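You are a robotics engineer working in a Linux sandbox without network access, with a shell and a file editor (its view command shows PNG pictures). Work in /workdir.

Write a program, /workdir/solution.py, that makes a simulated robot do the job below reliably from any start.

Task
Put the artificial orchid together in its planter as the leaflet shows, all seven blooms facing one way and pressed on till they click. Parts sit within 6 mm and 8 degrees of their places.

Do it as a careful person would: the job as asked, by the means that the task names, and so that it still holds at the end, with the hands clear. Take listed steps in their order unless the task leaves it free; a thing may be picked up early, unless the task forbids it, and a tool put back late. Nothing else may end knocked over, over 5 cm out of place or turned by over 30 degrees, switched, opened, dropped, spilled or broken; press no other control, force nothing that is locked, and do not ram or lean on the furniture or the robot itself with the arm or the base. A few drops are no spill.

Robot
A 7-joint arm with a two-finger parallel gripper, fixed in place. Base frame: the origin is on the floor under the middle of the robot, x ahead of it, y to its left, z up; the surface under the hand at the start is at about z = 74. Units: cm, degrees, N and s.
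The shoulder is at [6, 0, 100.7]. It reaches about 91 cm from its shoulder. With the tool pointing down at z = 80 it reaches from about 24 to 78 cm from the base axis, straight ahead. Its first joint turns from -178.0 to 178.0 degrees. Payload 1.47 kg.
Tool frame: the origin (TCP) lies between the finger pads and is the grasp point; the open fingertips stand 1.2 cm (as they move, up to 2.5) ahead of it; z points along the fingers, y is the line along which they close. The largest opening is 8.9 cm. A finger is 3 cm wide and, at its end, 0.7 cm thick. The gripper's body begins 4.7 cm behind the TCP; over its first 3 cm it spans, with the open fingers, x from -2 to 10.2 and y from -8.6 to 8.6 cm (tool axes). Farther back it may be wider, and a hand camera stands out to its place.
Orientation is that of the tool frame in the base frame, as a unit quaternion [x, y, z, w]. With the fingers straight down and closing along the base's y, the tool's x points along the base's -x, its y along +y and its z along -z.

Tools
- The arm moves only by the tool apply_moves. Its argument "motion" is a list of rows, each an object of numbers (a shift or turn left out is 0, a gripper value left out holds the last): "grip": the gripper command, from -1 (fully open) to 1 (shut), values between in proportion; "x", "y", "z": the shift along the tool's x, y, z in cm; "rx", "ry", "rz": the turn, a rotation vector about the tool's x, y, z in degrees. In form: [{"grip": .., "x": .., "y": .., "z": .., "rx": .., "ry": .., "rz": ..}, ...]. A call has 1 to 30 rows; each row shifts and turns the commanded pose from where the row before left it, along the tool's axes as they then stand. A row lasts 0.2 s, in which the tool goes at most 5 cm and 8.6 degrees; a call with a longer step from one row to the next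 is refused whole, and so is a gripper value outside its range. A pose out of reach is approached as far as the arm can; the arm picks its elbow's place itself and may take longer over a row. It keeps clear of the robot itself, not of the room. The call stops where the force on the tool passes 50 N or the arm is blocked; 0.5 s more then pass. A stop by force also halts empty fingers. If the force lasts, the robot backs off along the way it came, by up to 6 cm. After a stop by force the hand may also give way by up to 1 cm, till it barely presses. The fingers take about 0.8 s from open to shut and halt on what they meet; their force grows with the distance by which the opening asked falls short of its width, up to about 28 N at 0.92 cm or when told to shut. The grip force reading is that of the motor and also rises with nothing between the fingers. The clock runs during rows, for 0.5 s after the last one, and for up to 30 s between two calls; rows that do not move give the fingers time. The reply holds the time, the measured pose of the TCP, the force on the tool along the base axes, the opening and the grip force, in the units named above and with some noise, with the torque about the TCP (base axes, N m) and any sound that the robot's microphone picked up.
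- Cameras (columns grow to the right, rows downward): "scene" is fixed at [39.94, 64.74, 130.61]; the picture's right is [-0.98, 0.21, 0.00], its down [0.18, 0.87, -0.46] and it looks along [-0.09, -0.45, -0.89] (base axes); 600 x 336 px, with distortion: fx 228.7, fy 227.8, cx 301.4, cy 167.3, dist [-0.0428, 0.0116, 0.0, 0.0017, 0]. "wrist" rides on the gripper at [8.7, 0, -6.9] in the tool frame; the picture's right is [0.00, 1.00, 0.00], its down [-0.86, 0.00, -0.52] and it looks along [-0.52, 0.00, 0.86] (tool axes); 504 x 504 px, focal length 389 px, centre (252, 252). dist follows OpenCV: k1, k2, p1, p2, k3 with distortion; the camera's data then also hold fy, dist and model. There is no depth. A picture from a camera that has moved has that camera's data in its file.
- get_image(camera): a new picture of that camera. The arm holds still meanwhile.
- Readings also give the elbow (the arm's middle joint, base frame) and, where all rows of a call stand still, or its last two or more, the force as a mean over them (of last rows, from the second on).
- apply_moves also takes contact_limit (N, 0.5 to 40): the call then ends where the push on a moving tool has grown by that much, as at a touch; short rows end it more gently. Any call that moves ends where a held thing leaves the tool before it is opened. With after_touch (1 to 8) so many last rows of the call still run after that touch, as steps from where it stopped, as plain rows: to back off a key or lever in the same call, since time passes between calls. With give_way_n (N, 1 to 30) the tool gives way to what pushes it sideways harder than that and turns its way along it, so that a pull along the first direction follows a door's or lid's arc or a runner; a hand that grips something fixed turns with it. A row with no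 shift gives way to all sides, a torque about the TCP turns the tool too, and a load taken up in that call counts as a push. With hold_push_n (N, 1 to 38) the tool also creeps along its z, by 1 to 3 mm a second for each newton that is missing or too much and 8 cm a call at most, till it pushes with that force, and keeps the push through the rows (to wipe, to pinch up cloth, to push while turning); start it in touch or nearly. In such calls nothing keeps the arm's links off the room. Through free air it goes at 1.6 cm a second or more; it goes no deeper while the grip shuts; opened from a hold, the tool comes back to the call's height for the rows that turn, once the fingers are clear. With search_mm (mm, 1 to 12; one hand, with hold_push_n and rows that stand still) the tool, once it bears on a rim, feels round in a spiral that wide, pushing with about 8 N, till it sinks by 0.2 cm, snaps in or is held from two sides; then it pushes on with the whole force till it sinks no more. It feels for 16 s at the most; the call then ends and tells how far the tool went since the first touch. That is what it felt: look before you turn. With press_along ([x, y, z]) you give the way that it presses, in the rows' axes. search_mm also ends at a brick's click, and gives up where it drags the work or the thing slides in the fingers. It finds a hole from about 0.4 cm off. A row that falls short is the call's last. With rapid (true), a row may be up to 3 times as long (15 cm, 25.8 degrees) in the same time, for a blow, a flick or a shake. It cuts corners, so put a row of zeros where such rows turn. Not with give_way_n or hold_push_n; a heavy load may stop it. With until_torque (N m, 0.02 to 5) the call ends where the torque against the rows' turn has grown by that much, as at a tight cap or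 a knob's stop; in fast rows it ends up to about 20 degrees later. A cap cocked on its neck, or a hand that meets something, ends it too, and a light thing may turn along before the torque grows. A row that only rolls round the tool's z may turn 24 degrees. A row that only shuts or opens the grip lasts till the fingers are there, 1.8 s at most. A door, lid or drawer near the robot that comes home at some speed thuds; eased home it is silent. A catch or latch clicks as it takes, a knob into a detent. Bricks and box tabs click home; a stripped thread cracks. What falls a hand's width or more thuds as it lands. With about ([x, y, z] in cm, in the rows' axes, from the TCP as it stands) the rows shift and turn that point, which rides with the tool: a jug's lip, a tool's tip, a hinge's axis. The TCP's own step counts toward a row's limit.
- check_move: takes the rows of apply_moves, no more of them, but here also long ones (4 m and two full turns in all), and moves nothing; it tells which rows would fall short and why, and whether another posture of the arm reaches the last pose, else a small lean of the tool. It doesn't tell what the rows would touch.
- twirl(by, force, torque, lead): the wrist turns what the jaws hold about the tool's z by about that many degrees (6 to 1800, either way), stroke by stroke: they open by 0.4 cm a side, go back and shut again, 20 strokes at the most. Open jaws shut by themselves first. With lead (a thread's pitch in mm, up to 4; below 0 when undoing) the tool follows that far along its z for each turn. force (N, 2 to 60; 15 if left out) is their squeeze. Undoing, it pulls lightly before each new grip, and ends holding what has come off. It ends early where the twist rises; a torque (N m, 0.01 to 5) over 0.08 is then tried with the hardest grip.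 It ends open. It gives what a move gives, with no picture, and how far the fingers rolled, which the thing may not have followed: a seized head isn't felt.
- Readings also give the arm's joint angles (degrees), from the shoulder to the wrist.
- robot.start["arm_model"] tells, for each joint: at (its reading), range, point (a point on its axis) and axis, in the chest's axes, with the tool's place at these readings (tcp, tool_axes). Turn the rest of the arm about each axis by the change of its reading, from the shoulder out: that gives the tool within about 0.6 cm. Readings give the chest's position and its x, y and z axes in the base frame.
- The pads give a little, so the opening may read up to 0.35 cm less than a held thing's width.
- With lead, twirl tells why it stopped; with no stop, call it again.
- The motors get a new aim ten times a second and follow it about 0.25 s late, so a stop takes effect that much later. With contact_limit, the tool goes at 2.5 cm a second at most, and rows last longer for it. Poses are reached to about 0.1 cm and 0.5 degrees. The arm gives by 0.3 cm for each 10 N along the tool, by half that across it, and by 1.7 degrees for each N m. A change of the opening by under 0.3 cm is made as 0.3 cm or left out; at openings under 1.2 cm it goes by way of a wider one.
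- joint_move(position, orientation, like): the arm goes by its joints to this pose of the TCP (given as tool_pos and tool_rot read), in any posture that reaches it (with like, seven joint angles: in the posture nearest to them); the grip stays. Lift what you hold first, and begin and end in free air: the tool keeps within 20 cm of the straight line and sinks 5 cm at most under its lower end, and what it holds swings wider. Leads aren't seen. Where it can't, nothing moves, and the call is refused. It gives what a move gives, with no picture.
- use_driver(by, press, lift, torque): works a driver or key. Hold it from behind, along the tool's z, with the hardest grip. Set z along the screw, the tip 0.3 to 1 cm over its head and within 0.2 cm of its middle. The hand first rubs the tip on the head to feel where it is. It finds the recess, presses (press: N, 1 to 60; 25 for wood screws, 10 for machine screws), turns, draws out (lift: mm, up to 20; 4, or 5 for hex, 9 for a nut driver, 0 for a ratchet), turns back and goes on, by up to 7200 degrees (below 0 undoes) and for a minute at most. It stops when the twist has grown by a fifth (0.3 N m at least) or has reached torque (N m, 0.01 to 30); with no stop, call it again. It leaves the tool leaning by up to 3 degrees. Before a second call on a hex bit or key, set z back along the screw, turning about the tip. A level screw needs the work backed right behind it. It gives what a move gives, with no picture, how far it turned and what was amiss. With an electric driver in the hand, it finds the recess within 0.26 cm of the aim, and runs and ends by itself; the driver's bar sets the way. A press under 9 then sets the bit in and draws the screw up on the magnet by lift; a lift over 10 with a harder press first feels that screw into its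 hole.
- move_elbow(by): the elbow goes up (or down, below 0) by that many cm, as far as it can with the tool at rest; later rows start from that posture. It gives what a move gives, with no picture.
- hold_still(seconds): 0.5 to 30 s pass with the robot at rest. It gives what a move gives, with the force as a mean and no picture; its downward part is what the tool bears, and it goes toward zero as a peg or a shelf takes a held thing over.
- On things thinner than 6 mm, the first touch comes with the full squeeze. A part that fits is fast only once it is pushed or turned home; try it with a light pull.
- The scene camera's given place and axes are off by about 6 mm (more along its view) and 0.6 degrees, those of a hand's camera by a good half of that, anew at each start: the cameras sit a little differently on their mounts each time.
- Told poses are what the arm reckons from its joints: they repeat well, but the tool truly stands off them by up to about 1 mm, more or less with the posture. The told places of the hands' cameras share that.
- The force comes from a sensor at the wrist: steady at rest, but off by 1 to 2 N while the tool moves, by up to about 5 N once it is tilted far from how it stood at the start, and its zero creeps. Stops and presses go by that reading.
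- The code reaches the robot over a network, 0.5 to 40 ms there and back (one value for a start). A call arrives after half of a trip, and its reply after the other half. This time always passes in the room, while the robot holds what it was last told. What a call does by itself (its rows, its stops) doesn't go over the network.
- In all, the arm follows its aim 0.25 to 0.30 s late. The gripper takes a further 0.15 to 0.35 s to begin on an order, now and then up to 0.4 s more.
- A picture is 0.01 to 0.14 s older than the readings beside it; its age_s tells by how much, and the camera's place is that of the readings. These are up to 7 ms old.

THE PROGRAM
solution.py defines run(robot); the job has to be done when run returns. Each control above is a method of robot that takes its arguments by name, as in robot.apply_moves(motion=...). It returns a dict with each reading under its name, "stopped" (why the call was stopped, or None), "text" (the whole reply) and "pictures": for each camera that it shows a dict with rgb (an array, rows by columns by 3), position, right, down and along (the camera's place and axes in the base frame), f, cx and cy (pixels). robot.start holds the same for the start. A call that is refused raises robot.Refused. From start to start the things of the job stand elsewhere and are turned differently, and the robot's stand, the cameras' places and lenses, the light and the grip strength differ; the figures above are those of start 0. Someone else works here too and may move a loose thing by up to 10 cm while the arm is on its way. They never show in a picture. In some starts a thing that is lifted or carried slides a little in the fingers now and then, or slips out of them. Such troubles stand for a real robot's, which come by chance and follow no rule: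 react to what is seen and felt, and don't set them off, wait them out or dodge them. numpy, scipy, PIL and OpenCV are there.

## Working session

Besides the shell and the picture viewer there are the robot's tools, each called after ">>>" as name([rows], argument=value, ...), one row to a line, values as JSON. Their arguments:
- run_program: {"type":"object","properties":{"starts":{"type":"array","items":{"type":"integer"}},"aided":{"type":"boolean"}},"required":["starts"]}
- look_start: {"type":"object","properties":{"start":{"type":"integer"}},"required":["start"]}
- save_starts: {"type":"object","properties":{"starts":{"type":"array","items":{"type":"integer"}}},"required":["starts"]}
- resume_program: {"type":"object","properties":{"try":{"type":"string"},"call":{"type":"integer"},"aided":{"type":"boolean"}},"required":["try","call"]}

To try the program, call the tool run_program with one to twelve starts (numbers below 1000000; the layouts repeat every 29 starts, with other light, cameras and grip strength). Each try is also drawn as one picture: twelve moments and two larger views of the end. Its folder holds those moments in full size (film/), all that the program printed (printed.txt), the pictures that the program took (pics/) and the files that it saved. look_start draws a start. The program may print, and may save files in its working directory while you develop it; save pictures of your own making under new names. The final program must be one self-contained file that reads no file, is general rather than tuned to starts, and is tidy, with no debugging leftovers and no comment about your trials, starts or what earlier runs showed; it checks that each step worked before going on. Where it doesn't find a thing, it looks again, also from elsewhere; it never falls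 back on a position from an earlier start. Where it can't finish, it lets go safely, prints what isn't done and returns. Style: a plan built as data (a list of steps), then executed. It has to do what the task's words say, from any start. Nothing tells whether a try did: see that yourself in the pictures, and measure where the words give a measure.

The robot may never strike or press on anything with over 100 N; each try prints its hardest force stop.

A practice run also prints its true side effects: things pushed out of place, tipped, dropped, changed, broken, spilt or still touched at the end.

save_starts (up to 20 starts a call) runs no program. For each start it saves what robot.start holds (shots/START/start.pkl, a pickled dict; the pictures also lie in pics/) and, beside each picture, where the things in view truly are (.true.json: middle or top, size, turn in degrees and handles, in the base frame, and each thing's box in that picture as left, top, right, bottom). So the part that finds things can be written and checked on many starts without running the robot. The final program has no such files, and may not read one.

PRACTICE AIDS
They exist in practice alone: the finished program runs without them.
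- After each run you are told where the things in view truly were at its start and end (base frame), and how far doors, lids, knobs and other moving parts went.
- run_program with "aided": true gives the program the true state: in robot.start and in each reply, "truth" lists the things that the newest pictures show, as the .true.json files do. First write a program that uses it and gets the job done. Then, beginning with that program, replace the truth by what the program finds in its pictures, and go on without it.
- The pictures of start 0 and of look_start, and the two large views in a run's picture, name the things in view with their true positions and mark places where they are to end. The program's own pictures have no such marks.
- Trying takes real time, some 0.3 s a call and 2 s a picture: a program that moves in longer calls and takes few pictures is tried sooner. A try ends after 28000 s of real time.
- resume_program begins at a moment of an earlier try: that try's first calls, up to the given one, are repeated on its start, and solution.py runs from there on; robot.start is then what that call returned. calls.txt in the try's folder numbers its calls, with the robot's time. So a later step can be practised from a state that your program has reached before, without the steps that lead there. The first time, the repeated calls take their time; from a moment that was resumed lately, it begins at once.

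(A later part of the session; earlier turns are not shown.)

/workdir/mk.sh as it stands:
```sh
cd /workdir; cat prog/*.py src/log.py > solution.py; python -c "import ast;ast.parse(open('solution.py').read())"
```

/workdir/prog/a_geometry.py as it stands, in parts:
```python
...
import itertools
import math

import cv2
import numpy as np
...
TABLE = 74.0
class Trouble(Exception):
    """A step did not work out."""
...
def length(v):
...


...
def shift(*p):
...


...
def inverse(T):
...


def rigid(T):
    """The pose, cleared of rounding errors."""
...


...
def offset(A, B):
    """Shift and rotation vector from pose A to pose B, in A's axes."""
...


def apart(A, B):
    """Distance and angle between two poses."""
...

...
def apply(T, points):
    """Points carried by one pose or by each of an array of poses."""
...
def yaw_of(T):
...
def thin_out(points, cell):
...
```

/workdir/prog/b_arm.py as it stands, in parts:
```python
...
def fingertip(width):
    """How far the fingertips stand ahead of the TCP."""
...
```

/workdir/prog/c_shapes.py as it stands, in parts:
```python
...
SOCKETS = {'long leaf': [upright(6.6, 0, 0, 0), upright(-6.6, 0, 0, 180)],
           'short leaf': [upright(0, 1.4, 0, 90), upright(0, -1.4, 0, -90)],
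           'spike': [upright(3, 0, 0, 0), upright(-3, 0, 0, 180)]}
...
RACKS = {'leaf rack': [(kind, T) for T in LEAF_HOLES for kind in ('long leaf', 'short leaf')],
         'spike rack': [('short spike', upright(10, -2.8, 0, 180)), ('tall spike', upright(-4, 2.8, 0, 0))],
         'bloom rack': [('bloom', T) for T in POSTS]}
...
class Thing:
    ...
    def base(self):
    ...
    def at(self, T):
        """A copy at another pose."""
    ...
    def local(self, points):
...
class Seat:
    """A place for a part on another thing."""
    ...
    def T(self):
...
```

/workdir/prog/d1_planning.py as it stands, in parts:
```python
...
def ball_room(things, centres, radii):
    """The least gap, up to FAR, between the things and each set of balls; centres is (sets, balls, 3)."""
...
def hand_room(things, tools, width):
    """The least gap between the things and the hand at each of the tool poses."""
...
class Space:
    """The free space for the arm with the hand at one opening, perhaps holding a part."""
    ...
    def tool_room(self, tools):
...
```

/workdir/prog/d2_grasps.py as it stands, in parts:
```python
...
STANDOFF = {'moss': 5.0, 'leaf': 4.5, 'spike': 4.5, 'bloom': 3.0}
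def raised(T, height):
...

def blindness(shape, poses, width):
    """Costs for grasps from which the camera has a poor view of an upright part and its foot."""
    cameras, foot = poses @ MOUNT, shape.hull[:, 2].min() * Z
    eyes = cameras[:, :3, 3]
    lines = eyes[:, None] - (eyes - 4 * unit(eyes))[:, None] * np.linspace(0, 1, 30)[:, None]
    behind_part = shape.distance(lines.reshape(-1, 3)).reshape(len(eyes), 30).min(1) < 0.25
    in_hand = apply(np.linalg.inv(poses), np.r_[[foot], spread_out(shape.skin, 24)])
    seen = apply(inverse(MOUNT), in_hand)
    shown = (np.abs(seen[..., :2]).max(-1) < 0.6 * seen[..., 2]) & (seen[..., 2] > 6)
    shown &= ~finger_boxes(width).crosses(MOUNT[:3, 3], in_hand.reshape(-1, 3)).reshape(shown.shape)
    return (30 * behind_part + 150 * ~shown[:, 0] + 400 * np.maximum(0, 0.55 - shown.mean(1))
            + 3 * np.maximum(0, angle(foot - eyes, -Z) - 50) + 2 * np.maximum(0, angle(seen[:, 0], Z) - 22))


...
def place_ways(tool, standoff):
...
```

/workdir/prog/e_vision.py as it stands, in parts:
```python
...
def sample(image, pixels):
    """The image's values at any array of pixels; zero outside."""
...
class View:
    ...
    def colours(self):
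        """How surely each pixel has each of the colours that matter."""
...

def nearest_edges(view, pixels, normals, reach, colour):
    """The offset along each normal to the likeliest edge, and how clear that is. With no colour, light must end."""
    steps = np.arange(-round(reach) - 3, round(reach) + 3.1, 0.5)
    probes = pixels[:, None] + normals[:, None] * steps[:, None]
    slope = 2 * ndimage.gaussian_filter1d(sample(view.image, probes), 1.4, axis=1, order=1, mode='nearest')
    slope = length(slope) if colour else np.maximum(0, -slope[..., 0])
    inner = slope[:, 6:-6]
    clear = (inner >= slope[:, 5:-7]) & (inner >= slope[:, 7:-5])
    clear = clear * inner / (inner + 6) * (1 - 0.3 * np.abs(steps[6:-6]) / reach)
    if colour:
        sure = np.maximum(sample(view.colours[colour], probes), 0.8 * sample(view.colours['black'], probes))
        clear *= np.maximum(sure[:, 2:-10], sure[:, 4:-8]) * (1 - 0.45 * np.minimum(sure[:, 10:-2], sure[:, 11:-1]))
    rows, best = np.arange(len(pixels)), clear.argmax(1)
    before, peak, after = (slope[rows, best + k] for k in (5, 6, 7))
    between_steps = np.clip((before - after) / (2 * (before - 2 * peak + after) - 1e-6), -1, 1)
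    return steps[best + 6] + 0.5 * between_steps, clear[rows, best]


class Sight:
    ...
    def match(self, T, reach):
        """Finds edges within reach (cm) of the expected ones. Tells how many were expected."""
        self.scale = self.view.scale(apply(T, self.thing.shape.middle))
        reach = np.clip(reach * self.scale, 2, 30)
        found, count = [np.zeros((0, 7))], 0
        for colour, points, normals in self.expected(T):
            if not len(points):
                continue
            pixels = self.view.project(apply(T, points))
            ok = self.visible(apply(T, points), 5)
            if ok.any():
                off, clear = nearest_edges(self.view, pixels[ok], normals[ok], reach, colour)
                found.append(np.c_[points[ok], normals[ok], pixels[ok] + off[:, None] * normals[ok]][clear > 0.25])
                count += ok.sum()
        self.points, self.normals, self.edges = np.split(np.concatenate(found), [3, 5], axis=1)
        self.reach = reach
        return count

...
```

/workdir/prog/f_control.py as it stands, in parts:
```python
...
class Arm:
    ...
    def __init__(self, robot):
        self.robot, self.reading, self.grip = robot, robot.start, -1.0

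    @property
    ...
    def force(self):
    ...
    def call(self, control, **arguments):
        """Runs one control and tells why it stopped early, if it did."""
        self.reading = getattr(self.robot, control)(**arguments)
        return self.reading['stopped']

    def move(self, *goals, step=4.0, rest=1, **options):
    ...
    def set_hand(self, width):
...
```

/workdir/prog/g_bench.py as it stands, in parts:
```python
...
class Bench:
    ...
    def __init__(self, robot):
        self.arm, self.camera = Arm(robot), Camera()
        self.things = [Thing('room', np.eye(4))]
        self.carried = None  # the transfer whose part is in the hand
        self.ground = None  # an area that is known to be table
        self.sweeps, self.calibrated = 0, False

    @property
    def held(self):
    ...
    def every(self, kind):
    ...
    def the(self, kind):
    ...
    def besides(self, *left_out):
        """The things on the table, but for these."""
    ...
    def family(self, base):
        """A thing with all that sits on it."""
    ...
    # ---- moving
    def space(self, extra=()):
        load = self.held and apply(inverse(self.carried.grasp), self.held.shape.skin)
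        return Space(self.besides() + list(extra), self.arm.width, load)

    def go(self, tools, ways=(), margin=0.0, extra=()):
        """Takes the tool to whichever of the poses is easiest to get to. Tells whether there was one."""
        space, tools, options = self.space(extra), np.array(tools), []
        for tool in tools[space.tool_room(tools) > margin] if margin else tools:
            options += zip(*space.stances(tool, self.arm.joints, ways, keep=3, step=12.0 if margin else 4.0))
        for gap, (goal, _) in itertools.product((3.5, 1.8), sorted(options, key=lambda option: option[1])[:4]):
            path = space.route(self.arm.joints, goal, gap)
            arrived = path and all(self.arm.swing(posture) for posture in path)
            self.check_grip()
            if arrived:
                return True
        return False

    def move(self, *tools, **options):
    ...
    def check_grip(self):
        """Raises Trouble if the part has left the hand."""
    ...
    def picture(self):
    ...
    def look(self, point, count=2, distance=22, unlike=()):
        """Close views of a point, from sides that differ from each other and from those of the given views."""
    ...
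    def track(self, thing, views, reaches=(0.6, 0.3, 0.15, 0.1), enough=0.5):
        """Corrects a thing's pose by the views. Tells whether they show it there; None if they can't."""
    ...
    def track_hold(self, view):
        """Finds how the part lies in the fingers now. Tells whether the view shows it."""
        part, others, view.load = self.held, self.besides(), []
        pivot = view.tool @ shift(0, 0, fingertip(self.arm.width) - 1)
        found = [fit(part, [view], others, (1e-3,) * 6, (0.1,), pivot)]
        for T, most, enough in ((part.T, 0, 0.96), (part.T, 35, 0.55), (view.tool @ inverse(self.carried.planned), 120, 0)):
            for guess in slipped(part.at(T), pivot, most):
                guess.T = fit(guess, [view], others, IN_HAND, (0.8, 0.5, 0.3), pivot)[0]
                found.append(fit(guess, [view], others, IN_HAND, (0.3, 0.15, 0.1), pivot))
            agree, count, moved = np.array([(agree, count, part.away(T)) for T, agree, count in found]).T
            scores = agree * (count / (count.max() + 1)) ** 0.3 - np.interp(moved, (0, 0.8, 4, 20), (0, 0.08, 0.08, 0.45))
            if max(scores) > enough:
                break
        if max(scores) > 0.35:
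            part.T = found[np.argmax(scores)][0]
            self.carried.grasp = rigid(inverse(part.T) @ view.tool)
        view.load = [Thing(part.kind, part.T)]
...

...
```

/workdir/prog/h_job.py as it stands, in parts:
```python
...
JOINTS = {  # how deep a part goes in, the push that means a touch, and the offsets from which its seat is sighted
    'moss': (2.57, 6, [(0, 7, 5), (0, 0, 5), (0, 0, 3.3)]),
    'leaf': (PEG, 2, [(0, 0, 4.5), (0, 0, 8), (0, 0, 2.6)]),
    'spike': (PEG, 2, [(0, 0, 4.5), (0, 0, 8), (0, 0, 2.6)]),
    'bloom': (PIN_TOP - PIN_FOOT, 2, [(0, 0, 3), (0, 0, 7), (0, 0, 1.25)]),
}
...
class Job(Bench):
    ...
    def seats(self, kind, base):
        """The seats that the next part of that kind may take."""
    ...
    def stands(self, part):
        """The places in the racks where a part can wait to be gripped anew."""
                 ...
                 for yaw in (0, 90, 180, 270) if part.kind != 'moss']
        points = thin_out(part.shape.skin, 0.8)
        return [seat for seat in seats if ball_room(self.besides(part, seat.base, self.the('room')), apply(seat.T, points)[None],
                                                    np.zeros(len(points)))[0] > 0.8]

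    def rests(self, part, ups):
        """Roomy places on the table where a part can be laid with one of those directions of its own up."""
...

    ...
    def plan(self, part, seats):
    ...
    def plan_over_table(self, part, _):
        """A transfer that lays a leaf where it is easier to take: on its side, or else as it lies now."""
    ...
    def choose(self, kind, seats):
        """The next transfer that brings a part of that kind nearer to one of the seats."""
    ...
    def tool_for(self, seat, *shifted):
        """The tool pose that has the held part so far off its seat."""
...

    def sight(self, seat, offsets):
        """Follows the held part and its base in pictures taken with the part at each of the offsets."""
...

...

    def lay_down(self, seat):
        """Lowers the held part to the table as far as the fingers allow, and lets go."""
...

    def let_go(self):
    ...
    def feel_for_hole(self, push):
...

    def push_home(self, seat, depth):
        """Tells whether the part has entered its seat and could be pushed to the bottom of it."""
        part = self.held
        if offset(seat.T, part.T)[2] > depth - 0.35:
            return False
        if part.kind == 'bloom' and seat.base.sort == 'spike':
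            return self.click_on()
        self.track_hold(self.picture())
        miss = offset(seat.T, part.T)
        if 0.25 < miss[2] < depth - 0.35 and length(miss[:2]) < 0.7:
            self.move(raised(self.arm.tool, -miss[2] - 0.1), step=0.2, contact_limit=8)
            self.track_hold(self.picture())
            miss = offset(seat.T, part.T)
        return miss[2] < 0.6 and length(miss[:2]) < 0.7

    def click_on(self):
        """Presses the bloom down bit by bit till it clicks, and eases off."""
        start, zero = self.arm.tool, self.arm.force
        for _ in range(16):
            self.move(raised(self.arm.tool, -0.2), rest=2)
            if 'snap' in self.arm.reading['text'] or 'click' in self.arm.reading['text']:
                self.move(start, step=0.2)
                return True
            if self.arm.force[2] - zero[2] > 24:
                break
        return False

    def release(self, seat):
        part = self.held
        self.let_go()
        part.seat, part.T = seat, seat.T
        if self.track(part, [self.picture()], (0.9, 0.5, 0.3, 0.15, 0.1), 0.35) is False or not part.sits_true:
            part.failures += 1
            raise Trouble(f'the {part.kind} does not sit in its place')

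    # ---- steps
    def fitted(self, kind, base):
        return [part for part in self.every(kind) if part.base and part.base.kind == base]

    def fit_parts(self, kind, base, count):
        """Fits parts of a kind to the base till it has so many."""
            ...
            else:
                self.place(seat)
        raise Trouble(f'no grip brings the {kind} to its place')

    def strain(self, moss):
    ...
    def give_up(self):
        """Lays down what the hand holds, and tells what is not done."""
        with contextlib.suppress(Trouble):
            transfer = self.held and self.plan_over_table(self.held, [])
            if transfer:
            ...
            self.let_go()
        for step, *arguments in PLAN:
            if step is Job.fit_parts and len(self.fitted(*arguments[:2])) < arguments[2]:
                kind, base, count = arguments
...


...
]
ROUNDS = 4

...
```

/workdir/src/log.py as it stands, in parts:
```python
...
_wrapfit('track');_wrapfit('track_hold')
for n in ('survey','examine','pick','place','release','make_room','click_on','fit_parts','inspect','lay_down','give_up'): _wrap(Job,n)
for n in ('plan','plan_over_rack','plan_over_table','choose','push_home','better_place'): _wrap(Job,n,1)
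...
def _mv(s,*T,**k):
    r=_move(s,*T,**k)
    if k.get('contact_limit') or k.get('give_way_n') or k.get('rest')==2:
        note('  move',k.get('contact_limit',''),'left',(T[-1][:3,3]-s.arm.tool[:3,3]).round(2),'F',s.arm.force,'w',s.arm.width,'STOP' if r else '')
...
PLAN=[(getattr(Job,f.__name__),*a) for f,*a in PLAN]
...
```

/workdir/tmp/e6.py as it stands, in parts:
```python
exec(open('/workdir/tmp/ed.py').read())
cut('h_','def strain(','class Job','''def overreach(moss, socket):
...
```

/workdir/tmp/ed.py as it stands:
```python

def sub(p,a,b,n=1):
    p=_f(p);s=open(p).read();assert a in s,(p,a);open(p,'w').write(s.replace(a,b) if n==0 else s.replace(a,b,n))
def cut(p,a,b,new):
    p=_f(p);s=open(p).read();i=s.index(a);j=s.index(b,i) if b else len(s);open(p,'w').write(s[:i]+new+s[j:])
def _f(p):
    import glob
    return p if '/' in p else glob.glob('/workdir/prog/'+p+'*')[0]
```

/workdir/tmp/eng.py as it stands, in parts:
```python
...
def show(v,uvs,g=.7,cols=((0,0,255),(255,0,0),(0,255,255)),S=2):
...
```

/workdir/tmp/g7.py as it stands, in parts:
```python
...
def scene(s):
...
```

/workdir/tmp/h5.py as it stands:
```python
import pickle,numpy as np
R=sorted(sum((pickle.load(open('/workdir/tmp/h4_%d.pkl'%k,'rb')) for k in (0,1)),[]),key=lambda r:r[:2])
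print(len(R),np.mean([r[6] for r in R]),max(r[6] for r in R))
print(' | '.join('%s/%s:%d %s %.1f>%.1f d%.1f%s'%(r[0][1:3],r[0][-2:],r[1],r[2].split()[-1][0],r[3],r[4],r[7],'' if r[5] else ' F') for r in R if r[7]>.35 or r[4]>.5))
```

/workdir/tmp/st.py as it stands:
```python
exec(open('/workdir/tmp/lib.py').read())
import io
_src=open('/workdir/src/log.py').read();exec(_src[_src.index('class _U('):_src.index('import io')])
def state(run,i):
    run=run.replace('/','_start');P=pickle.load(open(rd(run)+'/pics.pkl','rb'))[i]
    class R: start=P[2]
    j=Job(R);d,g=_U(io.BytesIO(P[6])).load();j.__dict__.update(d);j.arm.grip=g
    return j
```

```bash
cd /workdir && cat > tmp/e1.py <<'E'
exec(open('/workdir/tmp/ed.py').read())
sub('e_','def nearest_edges(view, pixels, normals, reach, colour):','def nearest_edges(view, pixels, normals, reach, colour, scale):')
sub('e_',"""        clear *= np.maximum(sure[:, 2:-10], sure[:, 4:-8]) * (1 - 0.45 * np.minimum(sure[:, 10:-2], sure[:, 11:-1]))
""","""        past_sheen = sample(view.colours[colour], pixels[:, None] - normals[:, None] * scale * np.array([[0.4], [0.9]]))
        inside = np.maximum(np.maximum(sure[:, 2:-10], sure[:, 4:-8]), 0.55 * past_sheen.max(1, keepdims=True))
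        clear *= inside * (1 - 0.45 * np.minimum(sure[:, 10:-2], sure[:, 11:-1]))
""")
sub('e_','normals[ok], reach, colour)','normals[ok], reach, colour, self.scale)')
E
python tmp/e1.py; export OMP_NUM_THREADS=1 OPENBLAS_NUM_THREADS=1; (python tmp/h4.py 0 & python tmp/h4.py 1; wait); python tmp/h5.py
```

```text
222 1.6828025901639783 5.874064683914185
35/29:97 s 0.5>0.6 d0.1 | 35/29:98 s 0.6>0.6 d0.0 | 35/29:99 s 0.6>0.7 d0.1 | 35/29:100 s 0.6>0.6 d0.0 | 35/33:25 l 0.7>0.7 d0.0 | 35/33:26 l 0.4>0.6 d0.1 | 35/33:69 l 0.3>0.1 d0.5 | 35/33:70 l 0.4>0.1 d0.5 | 35/57:95 s 0.8>0.2 d1.0 | 36/31:54 l 1.0>0.9 d0.1 | 36/32:60 l 0.3>0.1 d0.4 | 36/32:102 b 0.5>0.5 d0.0 | 36/32:105 b 0.4>0.5 d0.0 | 36/36:32 l 0.7>0.7 d0.2 | 36/36:33 l 0.7>0.2 d0.7 | 36/36:34 l 0.7>0.2 d0.6 | 36/36:35 l 0.6>0.3 d0.6 | 36/36:36 l 1.0>0.2 d1.4 | 36/36:37 l 1.1>0.5 d1.0 | 36/36:38 l 2.8>0.8 d0.7 | 36/36:39 l 2.8>0.7 d1.1 | 36/36:40 l 1.1>0.6 d1.2 | 36/36:41 l 1.6>0.2 d1.1 | 36/36:51 l 2.9>0.9 d6.1 | 36/36:52 l 2.9>0.6 d6.4 | 36/36:53 l 2.9>0.9 d6.1 | 36/36:54 l 2.8>0.6 d6.2 | 36/36:55 l 2.8>1.1 d5.8 | 36/36:56 l 2.7>0.5 d6.1 | 36/36:77 l 2.7>0.5 d5.6 | 36/36:84 l 2.7>0.5 d5.6 | 36/36:105 l 3.6>0.5 d6.0 | 36/36:112 l 3.5>2.4 d4.1 | 36/41:49 l 0.6>0.5 d0.1 | 36/41:89 s 1.7>0.1 d2.6 | 36/41:90 s 1.8>1.8 d0.0 | 36/41:91 s 1.7>0.1 d2.6 | 36/41:92 s 1.7>0.2 d2.6 | 36/41:93 s 1.8>1.8 d0.0 | 36/41:94 s 1.8>1.8 d0.0 | 36/41:103 s 1.2>0.2 d1.7 | 36/41:104 s 1.2>0.3 d1.7 | 36/41:105 s 1.2>0.3 d1.7 | 36/41:106 s 1.2>0.2 d1.7 | 36/41:107 s 1.6>0.2 d2.3 | 36/41:108 s 1.8>1.7 d0.1 | 36/41:109 s 1.8>1.8 d0.0 | 36/41:110 s 1.9>0.2 d2.5 | 36/41:120 s 0.9>0.5 d1.0 | 36/41:121 s 0.9>0.2 d1.0 | 36/41:122 s 0.5>0.3 d0.5 | 36/41:123 s 0.3>0.5 d0.5
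```

```bash
cd /workdir && cat > tmp/e1.py <<'E'
exec(open('/workdir/tmp/ed.py').read())
sub('g_','''            scores = agree * (count / (count.max() + 1)) ** 0.3 - np.interp(moved, (0, 0.8, 4, 20), (0, 0.08, 0.08, 0.45))
''','''            doubt = 0.01 if part.failures else 0.08
            scores = agree * (count / (count.max() + 1)) ** 0.3 - np.interp(moved, (0, 0.8, 4, 20), (0, doubt, doubt, 0.45))
''')
sub('g_','''    def space(self, extra=()):
        load = self.held and apply(inverse(self.carried.grasp), self.held.shape.skin)
        return Space(self.besides() + list(extra), self.arm.width, load)
''','''    def space(self, things):
        load = self.held and apply(inverse(self.carried.grasp), self.held.shape.skin)
        return Space(things, self.arm.width, load)
''')
sub('g_','self.space(extra), np.array(tools), []','self.space(self.besides() + list(extra)), np.array(tools), []')
sub('f_','''        self.robot, self.reading, self.grip = robot, robot.start, -1.0
''','''        self.robot, self.reading, self.grip, self.clicks = robot, robot.start, -1.0, 0
''')
sub('f_','''        self.reading = getattr(self.robot, control)(**arguments)
''','''        self.reading = getattr(self.robot, control)(**arguments)
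        self.clicks += bool(re.search('^heard.*(snap|click)', self.reading['text'], re.MULTILINE))
''')
sub('a_','import math\n','import math\nimport re\n')
cut('h_','        points = thin_out(part.shape.skin, 0.8)\n','    def rests(','''        return [seat for seat in seats if all(apart(seat.T, T)[0] > 2 or apart(seat.T, T)[1] > 20 for T in self.shunned)
                and lift_room(part.at(seat.T), self.besides(part, seat.base)) > 0.8]

''')
sub('d2','''def blindness(''','''def lift_room(part, others):
    """The least gap between the other things and a part that is raised to its standoff."""
    points = apply(part.T, thin_out(part.shape.skin, 0.6))
    heights = np.arange(0, STANDOFF[part.sort] + 0.6, 0.5)[:, None, None]
    return ball_room([t for t in others if t.kind != 'room'], points + heights * Z, np.zeros(len(points))).min()


def blindness(''')
sub('g_','''        self.ground = None  # an area that is known to be table
''','''        self.ground = None  # an area that is known to be table
        self.shunned = []  # poses in the racks at which a part could not be set down
''')
cut('h_','    def sight(','    def lay_down(','''    def headroom(self, seat, low, high):
        """The greatest height, from low to high, to which the held part can be raised over its seat."""
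        heights = np.arange(low, high + 0.1, 0.5)
        room = self.space(self.besides(seat.base)).tool_room([self.tool_for(seat, 0, 0, height) for height in heights])
        return heights[np.logical_and.accumulate(room > min(1, room[0]) - 0.1)][-1]

    def sight(self, seat, offsets):
        """Follows the held part and its base in pictures taken with the part at each of the offsets."""
        views, known = [], False
        for away in offsets:
            before = self.arm.tool
            if self.move(self.tool_for(seat, *away), step=1, contact_limit=5):
                self.move(before, step=1)
                raise Trouble(f'the {self.held.kind} met something on its way')
            views.append(self.picture())
            known |= self.track_hold(views[-1])
            if self.track(seat.base, views) is False:
                raise Trouble(f'the {seat.base.kind} is not where it was')
        if not known:
            raise Trouble(f'the pictures do not show how the {self.held.kind} lies in the hand')

    def place(self, seat):
        """Brings the held part over its seat, sets it in and lets go."""
        part, standoff = self.held, STANDOFF[self.held.sort]
        depth, touch, offsets = JOINTS[part.sort]
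        ways = place_ways(self.tool_for(seat, 0, 0, 0), standoff)[1]
        x, y, z = offsets[0]
        if not self.go([self.tool_for(seat, x, side * y, z) for side in ((1, -1) if y else (1,))], ways):
            raise Trouble(f'the arm cannot bring the {part.kind} to its place')
        high, low = self.headroom(seat, standoff, offsets[1][2]), offsets[2][2]
        self.sight(seat, [offset(seat.T, part.T)[:3], (0, 0, high), (0, 0, low)])
        for _ in range(4):
            clicks = self.arm.clicks
            self.move(self.tool_for(seat, 0, 0, low - 0.1), step=0.3)
            self.move(self.tool_for(seat, 0, 0, -0.1), step=0.3, contact_limit=touch)
            if offset(seat.T, part.T)[2] > depth - 0.35:
                self.feel_for_hole(touch)
            if offset(seat.T, part.T)[2] < depth - 0.35:
                if self.click_on(seat, clicks) if seat.base.sort == 'spike' else self.push_home(seat, depth):
                    return self.release(seat)
            part.failures += 1
            self.move(raised(self.arm.tool, standoff - offset(seat.T, part.T)[2]), step=0.7)
            self.sight(seat, [(0, 0, high), (0, 0, low)])
        self.move(self.tool_for(seat, 0, 0, high), step=1)
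        raise Trouble(f'the {part.kind} does not go into its place')

''')
cut('h_','    def push_home(','    # ---- steps','''    def push_home(self, seat, depth):
        """Tells whether the part could be pushed to the bottom of its seat."""
        part = self.held
        self.track_hold(self.picture())
        miss = offset(seat.T, part.T)
        if 0.25 < miss[2] < depth - 0.35 and length(miss[:2]) < 0.7:
            self.move(raised(self.arm.tool, -miss[2] - 0.1), step=0.2, contact_limit=8)
            self.track_hold(self.picture())
            miss = offset(seat.T, part.T)
        return miss[2] < 0.6 and length(miss[:2]) < 0.7

    def press(self, clicks, limit):
        """Presses down bit by bit till there is a new click, or the push is at its limit or has ceased to grow."""
        zero, pushes = self.arm.force[2], [-9, -9, 0]
        while self.arm.clicks == clicks and len(pushes) < 28 and pushes[-1] < limit and pushes[-1] > pushes[-3] + 0.8:
            self.move(raised(self.arm.tool, -0.2), rest=2)
            pushes.append(self.arm.force[2] - zero)
        for _ in range(4):
            if self.arm.force[2] - zero > 2.5:
                self.move(raised(self.arm.tool, (self.arm.force[2] - zero) / 18), rest=2)

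    def click_on(self, seat, clicks):
        """Presses a bloom on, by the grip or else with the fingertips on its cap. Tells whether it clicked."""
        self.press(clicks, 22)
        if self.arm.clicks == clicks:
            view = self.picture()
            if self.track_hold(view) and self.track(seat.base, [view]) and apart(seat.T, self.held.T)[0] < 0.5:
                self.press_cap(seat, clicks)
        return self.arm.clicks > clicks

    def press_cap(self, seat, clicks):
        """Lets go of a bloom on its pin, presses its cap with the fingertips, and grips it again."""
        transfer = self.carried
        tips = seat.T @ transfer.grasp @ shift(0, 0, fingertip(0.9))
        above = raised(seat.T @ transfer.grasp, seat.T[2, 3] + 2.7 - tips[2, 3] + 1.5 * abs(tips[2, 0]))
        self.arm.set_hand(transfer.family.opening)
        self.arm.move(above, step=0.5)
        self.arm.set_hand(0.9)
        self.arm.move(raised(above, -1.5), step=0.3, contact_limit=2)
        self.press(clicks, 28)
        self.arm.move(above, step=0.5)
        self.arm.set_hand(transfer.family.opening)
        transfer.grasp = transfer.planned
        self.arm.move(seat.T @ transfer.grasp, step=0.3, contact_limit=3)
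        self.arm.set_hand(0)
        self.check_grip()

    def seated(self, part, views):
        """Tells whether the part sits as it should, as far as the views show."""
        part.T = part.seat.T
        return self.track(part, views, (0.9, 0.5, 0.3, 0.15, 0.1), 0.35) is not False and part.sits_true

    def release(self, seat):
        part = self.held
        self.let_go()
        part.seat, part.failures, views = seat, 0, [self.picture()]
        if not self.seated(part, views) and not self.seated(part, self.look(part.middle, unlike=views)):
            part.failures += 1
            raise Trouble(f'the {part.kind} does not sit in its place')

''')
sub('h_','''            else:
                self.place(seat)
''','''            else:
                self.shunned += [seat.T] * (seat.base.kind in RACKS)
                self.place(seat)
                self.shunned = [T for T in self.shunned if apart(T, seat.T)[0] > 2]
''')
E
python tmp/e1.py; cat tmp/g7.py
```

```text
exec(open('/workdir/tmp/lib.py').read())
class R: start={'joint angles':[15,2,0,108,0,69,-130.],'gripper_width':8}
def scene(s):
    m,g,th=pickle.load(open(f'/workdir/tmp/new{s}.pkl','rb'));j=Job(R);j.things+=[Thing(k,T) for k,T in th]
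    j.ground=Delaunay(np.concatenate([apply(t.T,t.shape.hull)[:,:2] for t in j.things[1:]]))
    for t in j.things:
        for r in j.things:
            for k,T in RACKS.get(r.kind,()):
                if k==t.kind and length((r.T@T)[:3,3]-t.place)<1: t.seat=Seat(r,T)
    moss,pl=j.the('moss'),j.the('planter');moss.seat=j.seats('moss',pl)[0];moss.T=moss.seat.T
    room(j)
    return j
def room(j):
    moss,pl=j.the('moss'),j.the('planter');s0=j.strain(moss.T)
    t=s0>=1.5 and plan_transfer(moss,[Seat(moss,np.eye(4))],j.besides(moss),j.arm.joints)
    g=j.better_place(t,j.family(pl)) if t else None;d=0
    if g is not None: d=apart(moss.T,g)[0];j.relocate(moss,g)
    return 'M%.0f>%.0f/%.0fcm'%(s0,j.strain(moss.T),d)
if __name__=='__main__':
  for s in map(int,sys.argv[1:]) if len(sys.argv)>1 else range(29,58):
    j=scene(s);moss=j.the('moss');out=[]
    for kind in ('long leaf','short leaf'):
        for _ in range(2):
            t0=time.time()
            for t in j.every(kind): t.examined=True
            try:
                b=j.choose(kind,j.seats(kind,moss));out.append('%s %s %.0f%s(%.0fs)'%(kind[0],b.family.name+'%.0f'%offset(np.eye(4),b.family.skew)[3],b.cost,'' if b.seat.base is moss else '*' if b.seat.base.kind!='room' else ' REST lean %.0f/%.0f'%(angle((b.part.T@b.grasp)[:3,2],-Z),angle((b.seat.T@b.grasp)[:3,2],-Z)),time.time()-t0));p=b.part
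            except Trouble:
                p=[t for t in j.every(kind) if t.base is not moss][0];out.append('%s NONE %s r%.0f/%.0f up %s'%(kind[0],p.place.round(),length(p.place[:2]),length(p.middle[:2]),p.T[2,:3].round(1)))
            p.seat=j.seats(kind,moss)[0];p.T=p.seat.T
    for kind,base,n in (('short spike','moss',1),('bloom','short spike',3),('tall spike','moss',1),('bloom','tall spike',4)):
        for _ in range(n):
            S=j.seats(kind,j.the(base))
            try: b=j.choose(kind,S);p=b.part;out.append('%s %.0f%s'%(b.family.name[0],b.cost,'' if b.seat in S else '*'))
            except Trouble: out.append('NONE '+kind);p=[t for t in j.every(kind) if not t.base or t.base.kind in RACKS][0];b=None
            p.seat=b.seat if b and b.seat in S else S[0];p.T=p.seat.T
    print(s,'|'.join(out),flush=True)
```

```bash
cd /workdir && cat > tmp/e1.py <<'E'
exec(open('/workdir/tmp/ed.py').read())
sub('h_','''                self.shunned += [seat.T] * (seat.base.kind in RACKS)
                self.place(seat)
                self.shunned = [T for T in self.shunned if apart(T, seat.T)[0] > 2]
''','''                self.shunned.append(seat.T)
                self.place(seat)
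                self.shunned.pop()
''')
sub('g_','# poses in the racks at which a part could not be set down','# poses at which a part could not be set down')
sub('h_','''        zero, pushes = self.arm.force[2], [-9, -9, 0]
        while self.arm.clicks == clicks and len(pushes) < 28 and pushes[-1] < limit and pushes[-1] > pushes[-3] + 0.8:
''','''        zero, pushes = self.arm.force[2], [-9, -9, -9, 0]
        while self.arm.clicks == clicks and pushes[-4] + 1 < pushes[-1] < limit:
''')
cut('h_','    def press_cap(','    def seated(','''    def press_cap(self, seat, clicks):
        """Lets go of a bloom on its pin and presses its cap with the fingertips. Grips it again if that fails."""
        transfer, tool = self.carried, seat.T @ self.carried.planned
        tools = np.array([raised(tool, height) for height in np.arange(1, 5, 0.25)])
        above = tools[np.argmax(hand_room([self.held.at(seat.T)], tools, 0.9) > 0.1)]
        self.arm.set_hand(transfer.family.opening)
        self.move(raised(above, 0.6), step=0.5)
        self.arm.set_hand(0.9)
        self.move(raised(above, -0.8), step=0.3, contact_limit=2)
        self.press(clicks, 28)
        self.move(raised(above, 0.6), step=0.5)
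        if self.arm.clicks == clicks:
            self.arm.set_hand(transfer.family.opening)
            self.move(tool, step=0.3, contact_limit=3)
            self.arm.set_hand(0)
            transfer.grasp = rigid(inverse(seat.T) @ self.arm.tool)

''')
cut('h_','''        with contextlib.suppress(Trouble):
            transfer = self.held and''','''        for step, *arguments in PLAN:
            if step is''','''        with contextlib.suppress(Trouble, self.arm.robot.Refused):
            transfer = self.held and self.plan(self.held, self.stands(self.held))
            if transfer:
                self.place(transfer.seat)
        with contextlib.suppress(Trouble, self.arm.robot.Refused):
            transfer = self.held and self.plan_over_table(self.held, [])
            if transfer:
                self.lay_down(transfer.seat)
        with contextlib.suppress(Trouble, self.arm.robot.Refused):
            if self.held:
                self.move(raised(self.arm.tool, TABLE - self.arm.tool[2, 3]), step=1, contact_limit=3)
                self.let_go()
        self.arm.move(raised(self.arm.tool, 8), step=1, contact_limit=5)
''')
sub('h_','"""Lays down what the hand holds, and tells what is not done."""','"""Puts what the hand holds in a rack or on the table, and tells what is not done."""')
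sub('/workdir/src/log.py',"'release','make_room','click_on',","'release','make_room','click_on','press_cap',")
sub('/workdir/src/log.py',"    if k.get('contact_limit') or k.get('give_way_n') or k.get('rest')==2:","    if k.get('contact_limit') and (k['contact_limit']!=5 or r) or k.get('rest')==2:")
E
python tmp/e1.py
cat > tmp/g13.py <<'E'
import sys;__name__='x'
exec(open('/workdir/tmp/g7.py').read())
for s in range(29,58):
    j=scene(s);moss=j.the('moss');out=[]
    for kind in ('long leaf','short leaf'):
        for t in j.every(kind):
            r=lift_room(t,j.besides(t,t.base))
            if r<.8: out.append('%s%s %.1f'%(kind,'(rack)' if t.base else '',r))
        for t,T in zip(j.every(kind),SOCKETS[kind]): t.seat=Seat(moss,T);t.T=t.seat.T
    room(j)
    for kind in ('short spike','tall spike','bloom'):
        for t in j.every(kind):
            r=lift_room(t,j.besides(t,t.base))
            if r<.8: out.append('%s %.1f'%(kind,r))
    if out: print(s,out,flush=True)
E
cat > tmp/g14.py <<'E'
exec(open('/workdir/tmp/st.py').read())
j=state('036/36',30);j.shunned=[];j.carried.planned=j.carried.grasp
p=j.held;S=j.seats(p.kind,j.the('moss'));print(len(j.stands(p)));t=j.choose(p.kind,S);print(t.seat.base.kind,t.seat.local[:3,3],yaw_of(t.seat.local),t.cost,j.headroom(t.seat,4.5,8))
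E
export OMP_NUM_THREADS=1 OPENBLAS_NUM_THREADS=1; (python tmp/g13.py & python tmp/g14.py; wait)
```

```text
29 ['short leaf -0.1']
31 ['short leaf 0.4', 'short leaf 0.4']
11
leaf rack [ 3.7  -1.95  0.  ] 179.99999999981998 271.4078634207328 8.0
32 ['long leaf 0.1']
33 ['long leaf 0.6']
34 ['long leaf -2.5', 'short leaf 0.1']
37 ['long leaf 0.1', 'long leaf 0.4', 'short leaf -0.1']
38 ['short leaf 0.2']
39 ['short leaf 0.1', 'short leaf 0.0']
40 ['short leaf 0.5']
44 ['long leaf 0.8']
45 ['long leaf 0.5']
47 ['long leaf 0.4']
49 ['short leaf 0.4']
50 ['short leaf 0.0']
51 ['short leaf 0.0']
52 ['short leaf 0.6']
54 ['long leaf 0.1']
55 ['short leaf -0.0']
56 ['long leaf 0.0']
57 ['short leaf 0.0']
```

```bash
cd /workdir && cat > tmp/g13.py <<'E'
import sys;__name__='x'
exec(open('/workdir/tmp/g7.py').read())
def chk(j,t,out):
    P=apply(t.T,thin_out(t.shape.skin,.4));H=np.arange(0,STANDOFF[t.sort]+.6,.5)[:,None,None]
    for o in j.besides(t,t.base):
        if o.kind=='room': continue
        r=ball_room([o],P+H*Z,np.zeros(len(P)))
        if r.min()<min(.6,r[0]-.15): out.append('%s%s vs %s %s'%(t.kind,'(rack)' if t.base else '',o.kind,r[::2].round(1)))
for s in range(29,58):
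    j=scene(s);moss=j.the('moss');out=[]
    for kind in ('long leaf','short leaf'):
        for t in j.every(kind): chk(j,t,out)
        for t,T in zip(j.every(kind),SOCKETS[kind]): t.seat=Seat(moss,T);t.T=t.seat.T
    room(j)
    for kind in ('short spike','tall spike','bloom'):
        for t in j.every(kind): chk(j,t,out)
    if out: print(s,out,flush=True)
E
export OMP_NUM_THREADS=1 OPENBLAS_NUM_THREADS=1; (python tmp/k2.py $(seq 29 43) > tmp/k2a.txt & python tmp/k2.py $(seq 44 57) > tmp/k2b.txt; wait); cat tmp/k2a.txt tmp/k2b.txt | cut -c1-170; python tmp/g13.py
```

```text
29 20 [] [] ['leaf rack [99 99 99] s1.69', 'bloom rack [99 99 99] s1.60', 'short leaf [ 0.1 -0.1  0.3] s0.81'] 37s
30 20 [] [] ['leaflet [99 99 99] s1.64', 'bloom rack [99 99 99] s1.64'] 22s
31 20 [] [] ['bloom rack [99 99 99] s1.67', 'leaflet [99 99 99] s1.62'] 28s
32 20 [] [] ['leaflet [99 99 99] s1.65', 'long leaf [ 0.  -0.1  0.2] s0.81', 'short leaf [ 0.2 -0.   0.2] s0.81'] 28s
33 20 [] [] ['bloom rack [99 99 99] s1.69', 'leaf rack [99 99 99] s1.49'] 25s
34 20 [] [] ['long leaf [0.1 0.  0. ] s0.84'] 26s
35 20 [] [] ['bloom rack [99 99 99] s1.57'] 23s
36 20 [] [] ['spike rack [99 99 99] s1.55', 'short leaf [0. 0. 0.] s0.84'] 24s
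37 20 [] [] ['bloom rack [99 99 99] s1.68', 'leaflet [99 99 99] s1.58'] 27s
38 20 [] [] ['bloom rack [99 99 99] s1.64', 'spike rack [99 99 99] s1.46', 'short leaf [0.1 0.  0.1] s0.84'] 27s
39 20 [] [] ['bloom rack [99 99 99] s1.64', 'leaflet [99 99 99] s1.49'] 32s
40 20 [] [] ['bloom rack [99 99 99] s1.64', 'leaflet [99 99 99] s1.60', 'short leaf [ 0.  -0.   0.1] s0.81'] 27s
41 20 [] [] ['bloom rack [99 99 99] s1.60', 'spike rack [99 99 99] s1.55', 'leaf rack [99 99 99] s1.54', 'long leaf [ 0.1 -0.1  0.2] s0.84', 'short leaf [ 0.1  0.  -0. ] 
42 20 [] [] ['bloom rack [99 99 99] s1.59', 'short leaf [ 0.   0.1 -0.1] s0.81'] 35s
43 20 [] [] ['bloom rack [99 99 99] s1.61', 'leaflet [99 99 99] s1.58'] 29s
44 20 [] [] ['bloom rack [99 99 99] s1.64'] 35s
45 20 [] [] [] 38s
46 20 [] [] ['bloom rack [99 99 99] s1.59'] 33s
47 20 [] [] ['spike rack [99 99 99] s1.55'] 28s
48 20 [] [] [] 22s
49 20 [] [] ['spike rack [99 99 99] s1.49'] 25s
50 20 [] [] ['leaflet [99 99 99] s1.67'] 25s
51 20 [] [] ['spike rack [99 99 99] s1.58'] 25s
52 20 [] [] ['leaflet [99 99 99] s1.71', 'bloom rack [99 99 99] s1.66'] 28s
53 20 [] [] ['bloom rack [99 99 99] s1.63'] 32s
54 20 [] [] ['bloom rack [99 99 99] s1.62'] 35s
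55 20 [] [] ['bloom rack [99 99 99] s1.62'] 38s
56 20 [] [] ['spike rack [99 99 99] s1.44'] 34s
57 20 [] [] ['leaflet [99 99 99] s1.59'] 23s
34 ['long leaf vs leaflet [-1.9 -2.3 -2.5 -2.5 -2.5 -2.5]']
37 ['long leaf vs long leaf [0.5 0.2 0.2 0.3 1.  1.9]']
```

```bash
cd /workdir && sed -i 's/^ROUNDS = 4/ROUNDS = 6/' prog/h_job.py && sh mk.sh
```

```text
(no output)
```

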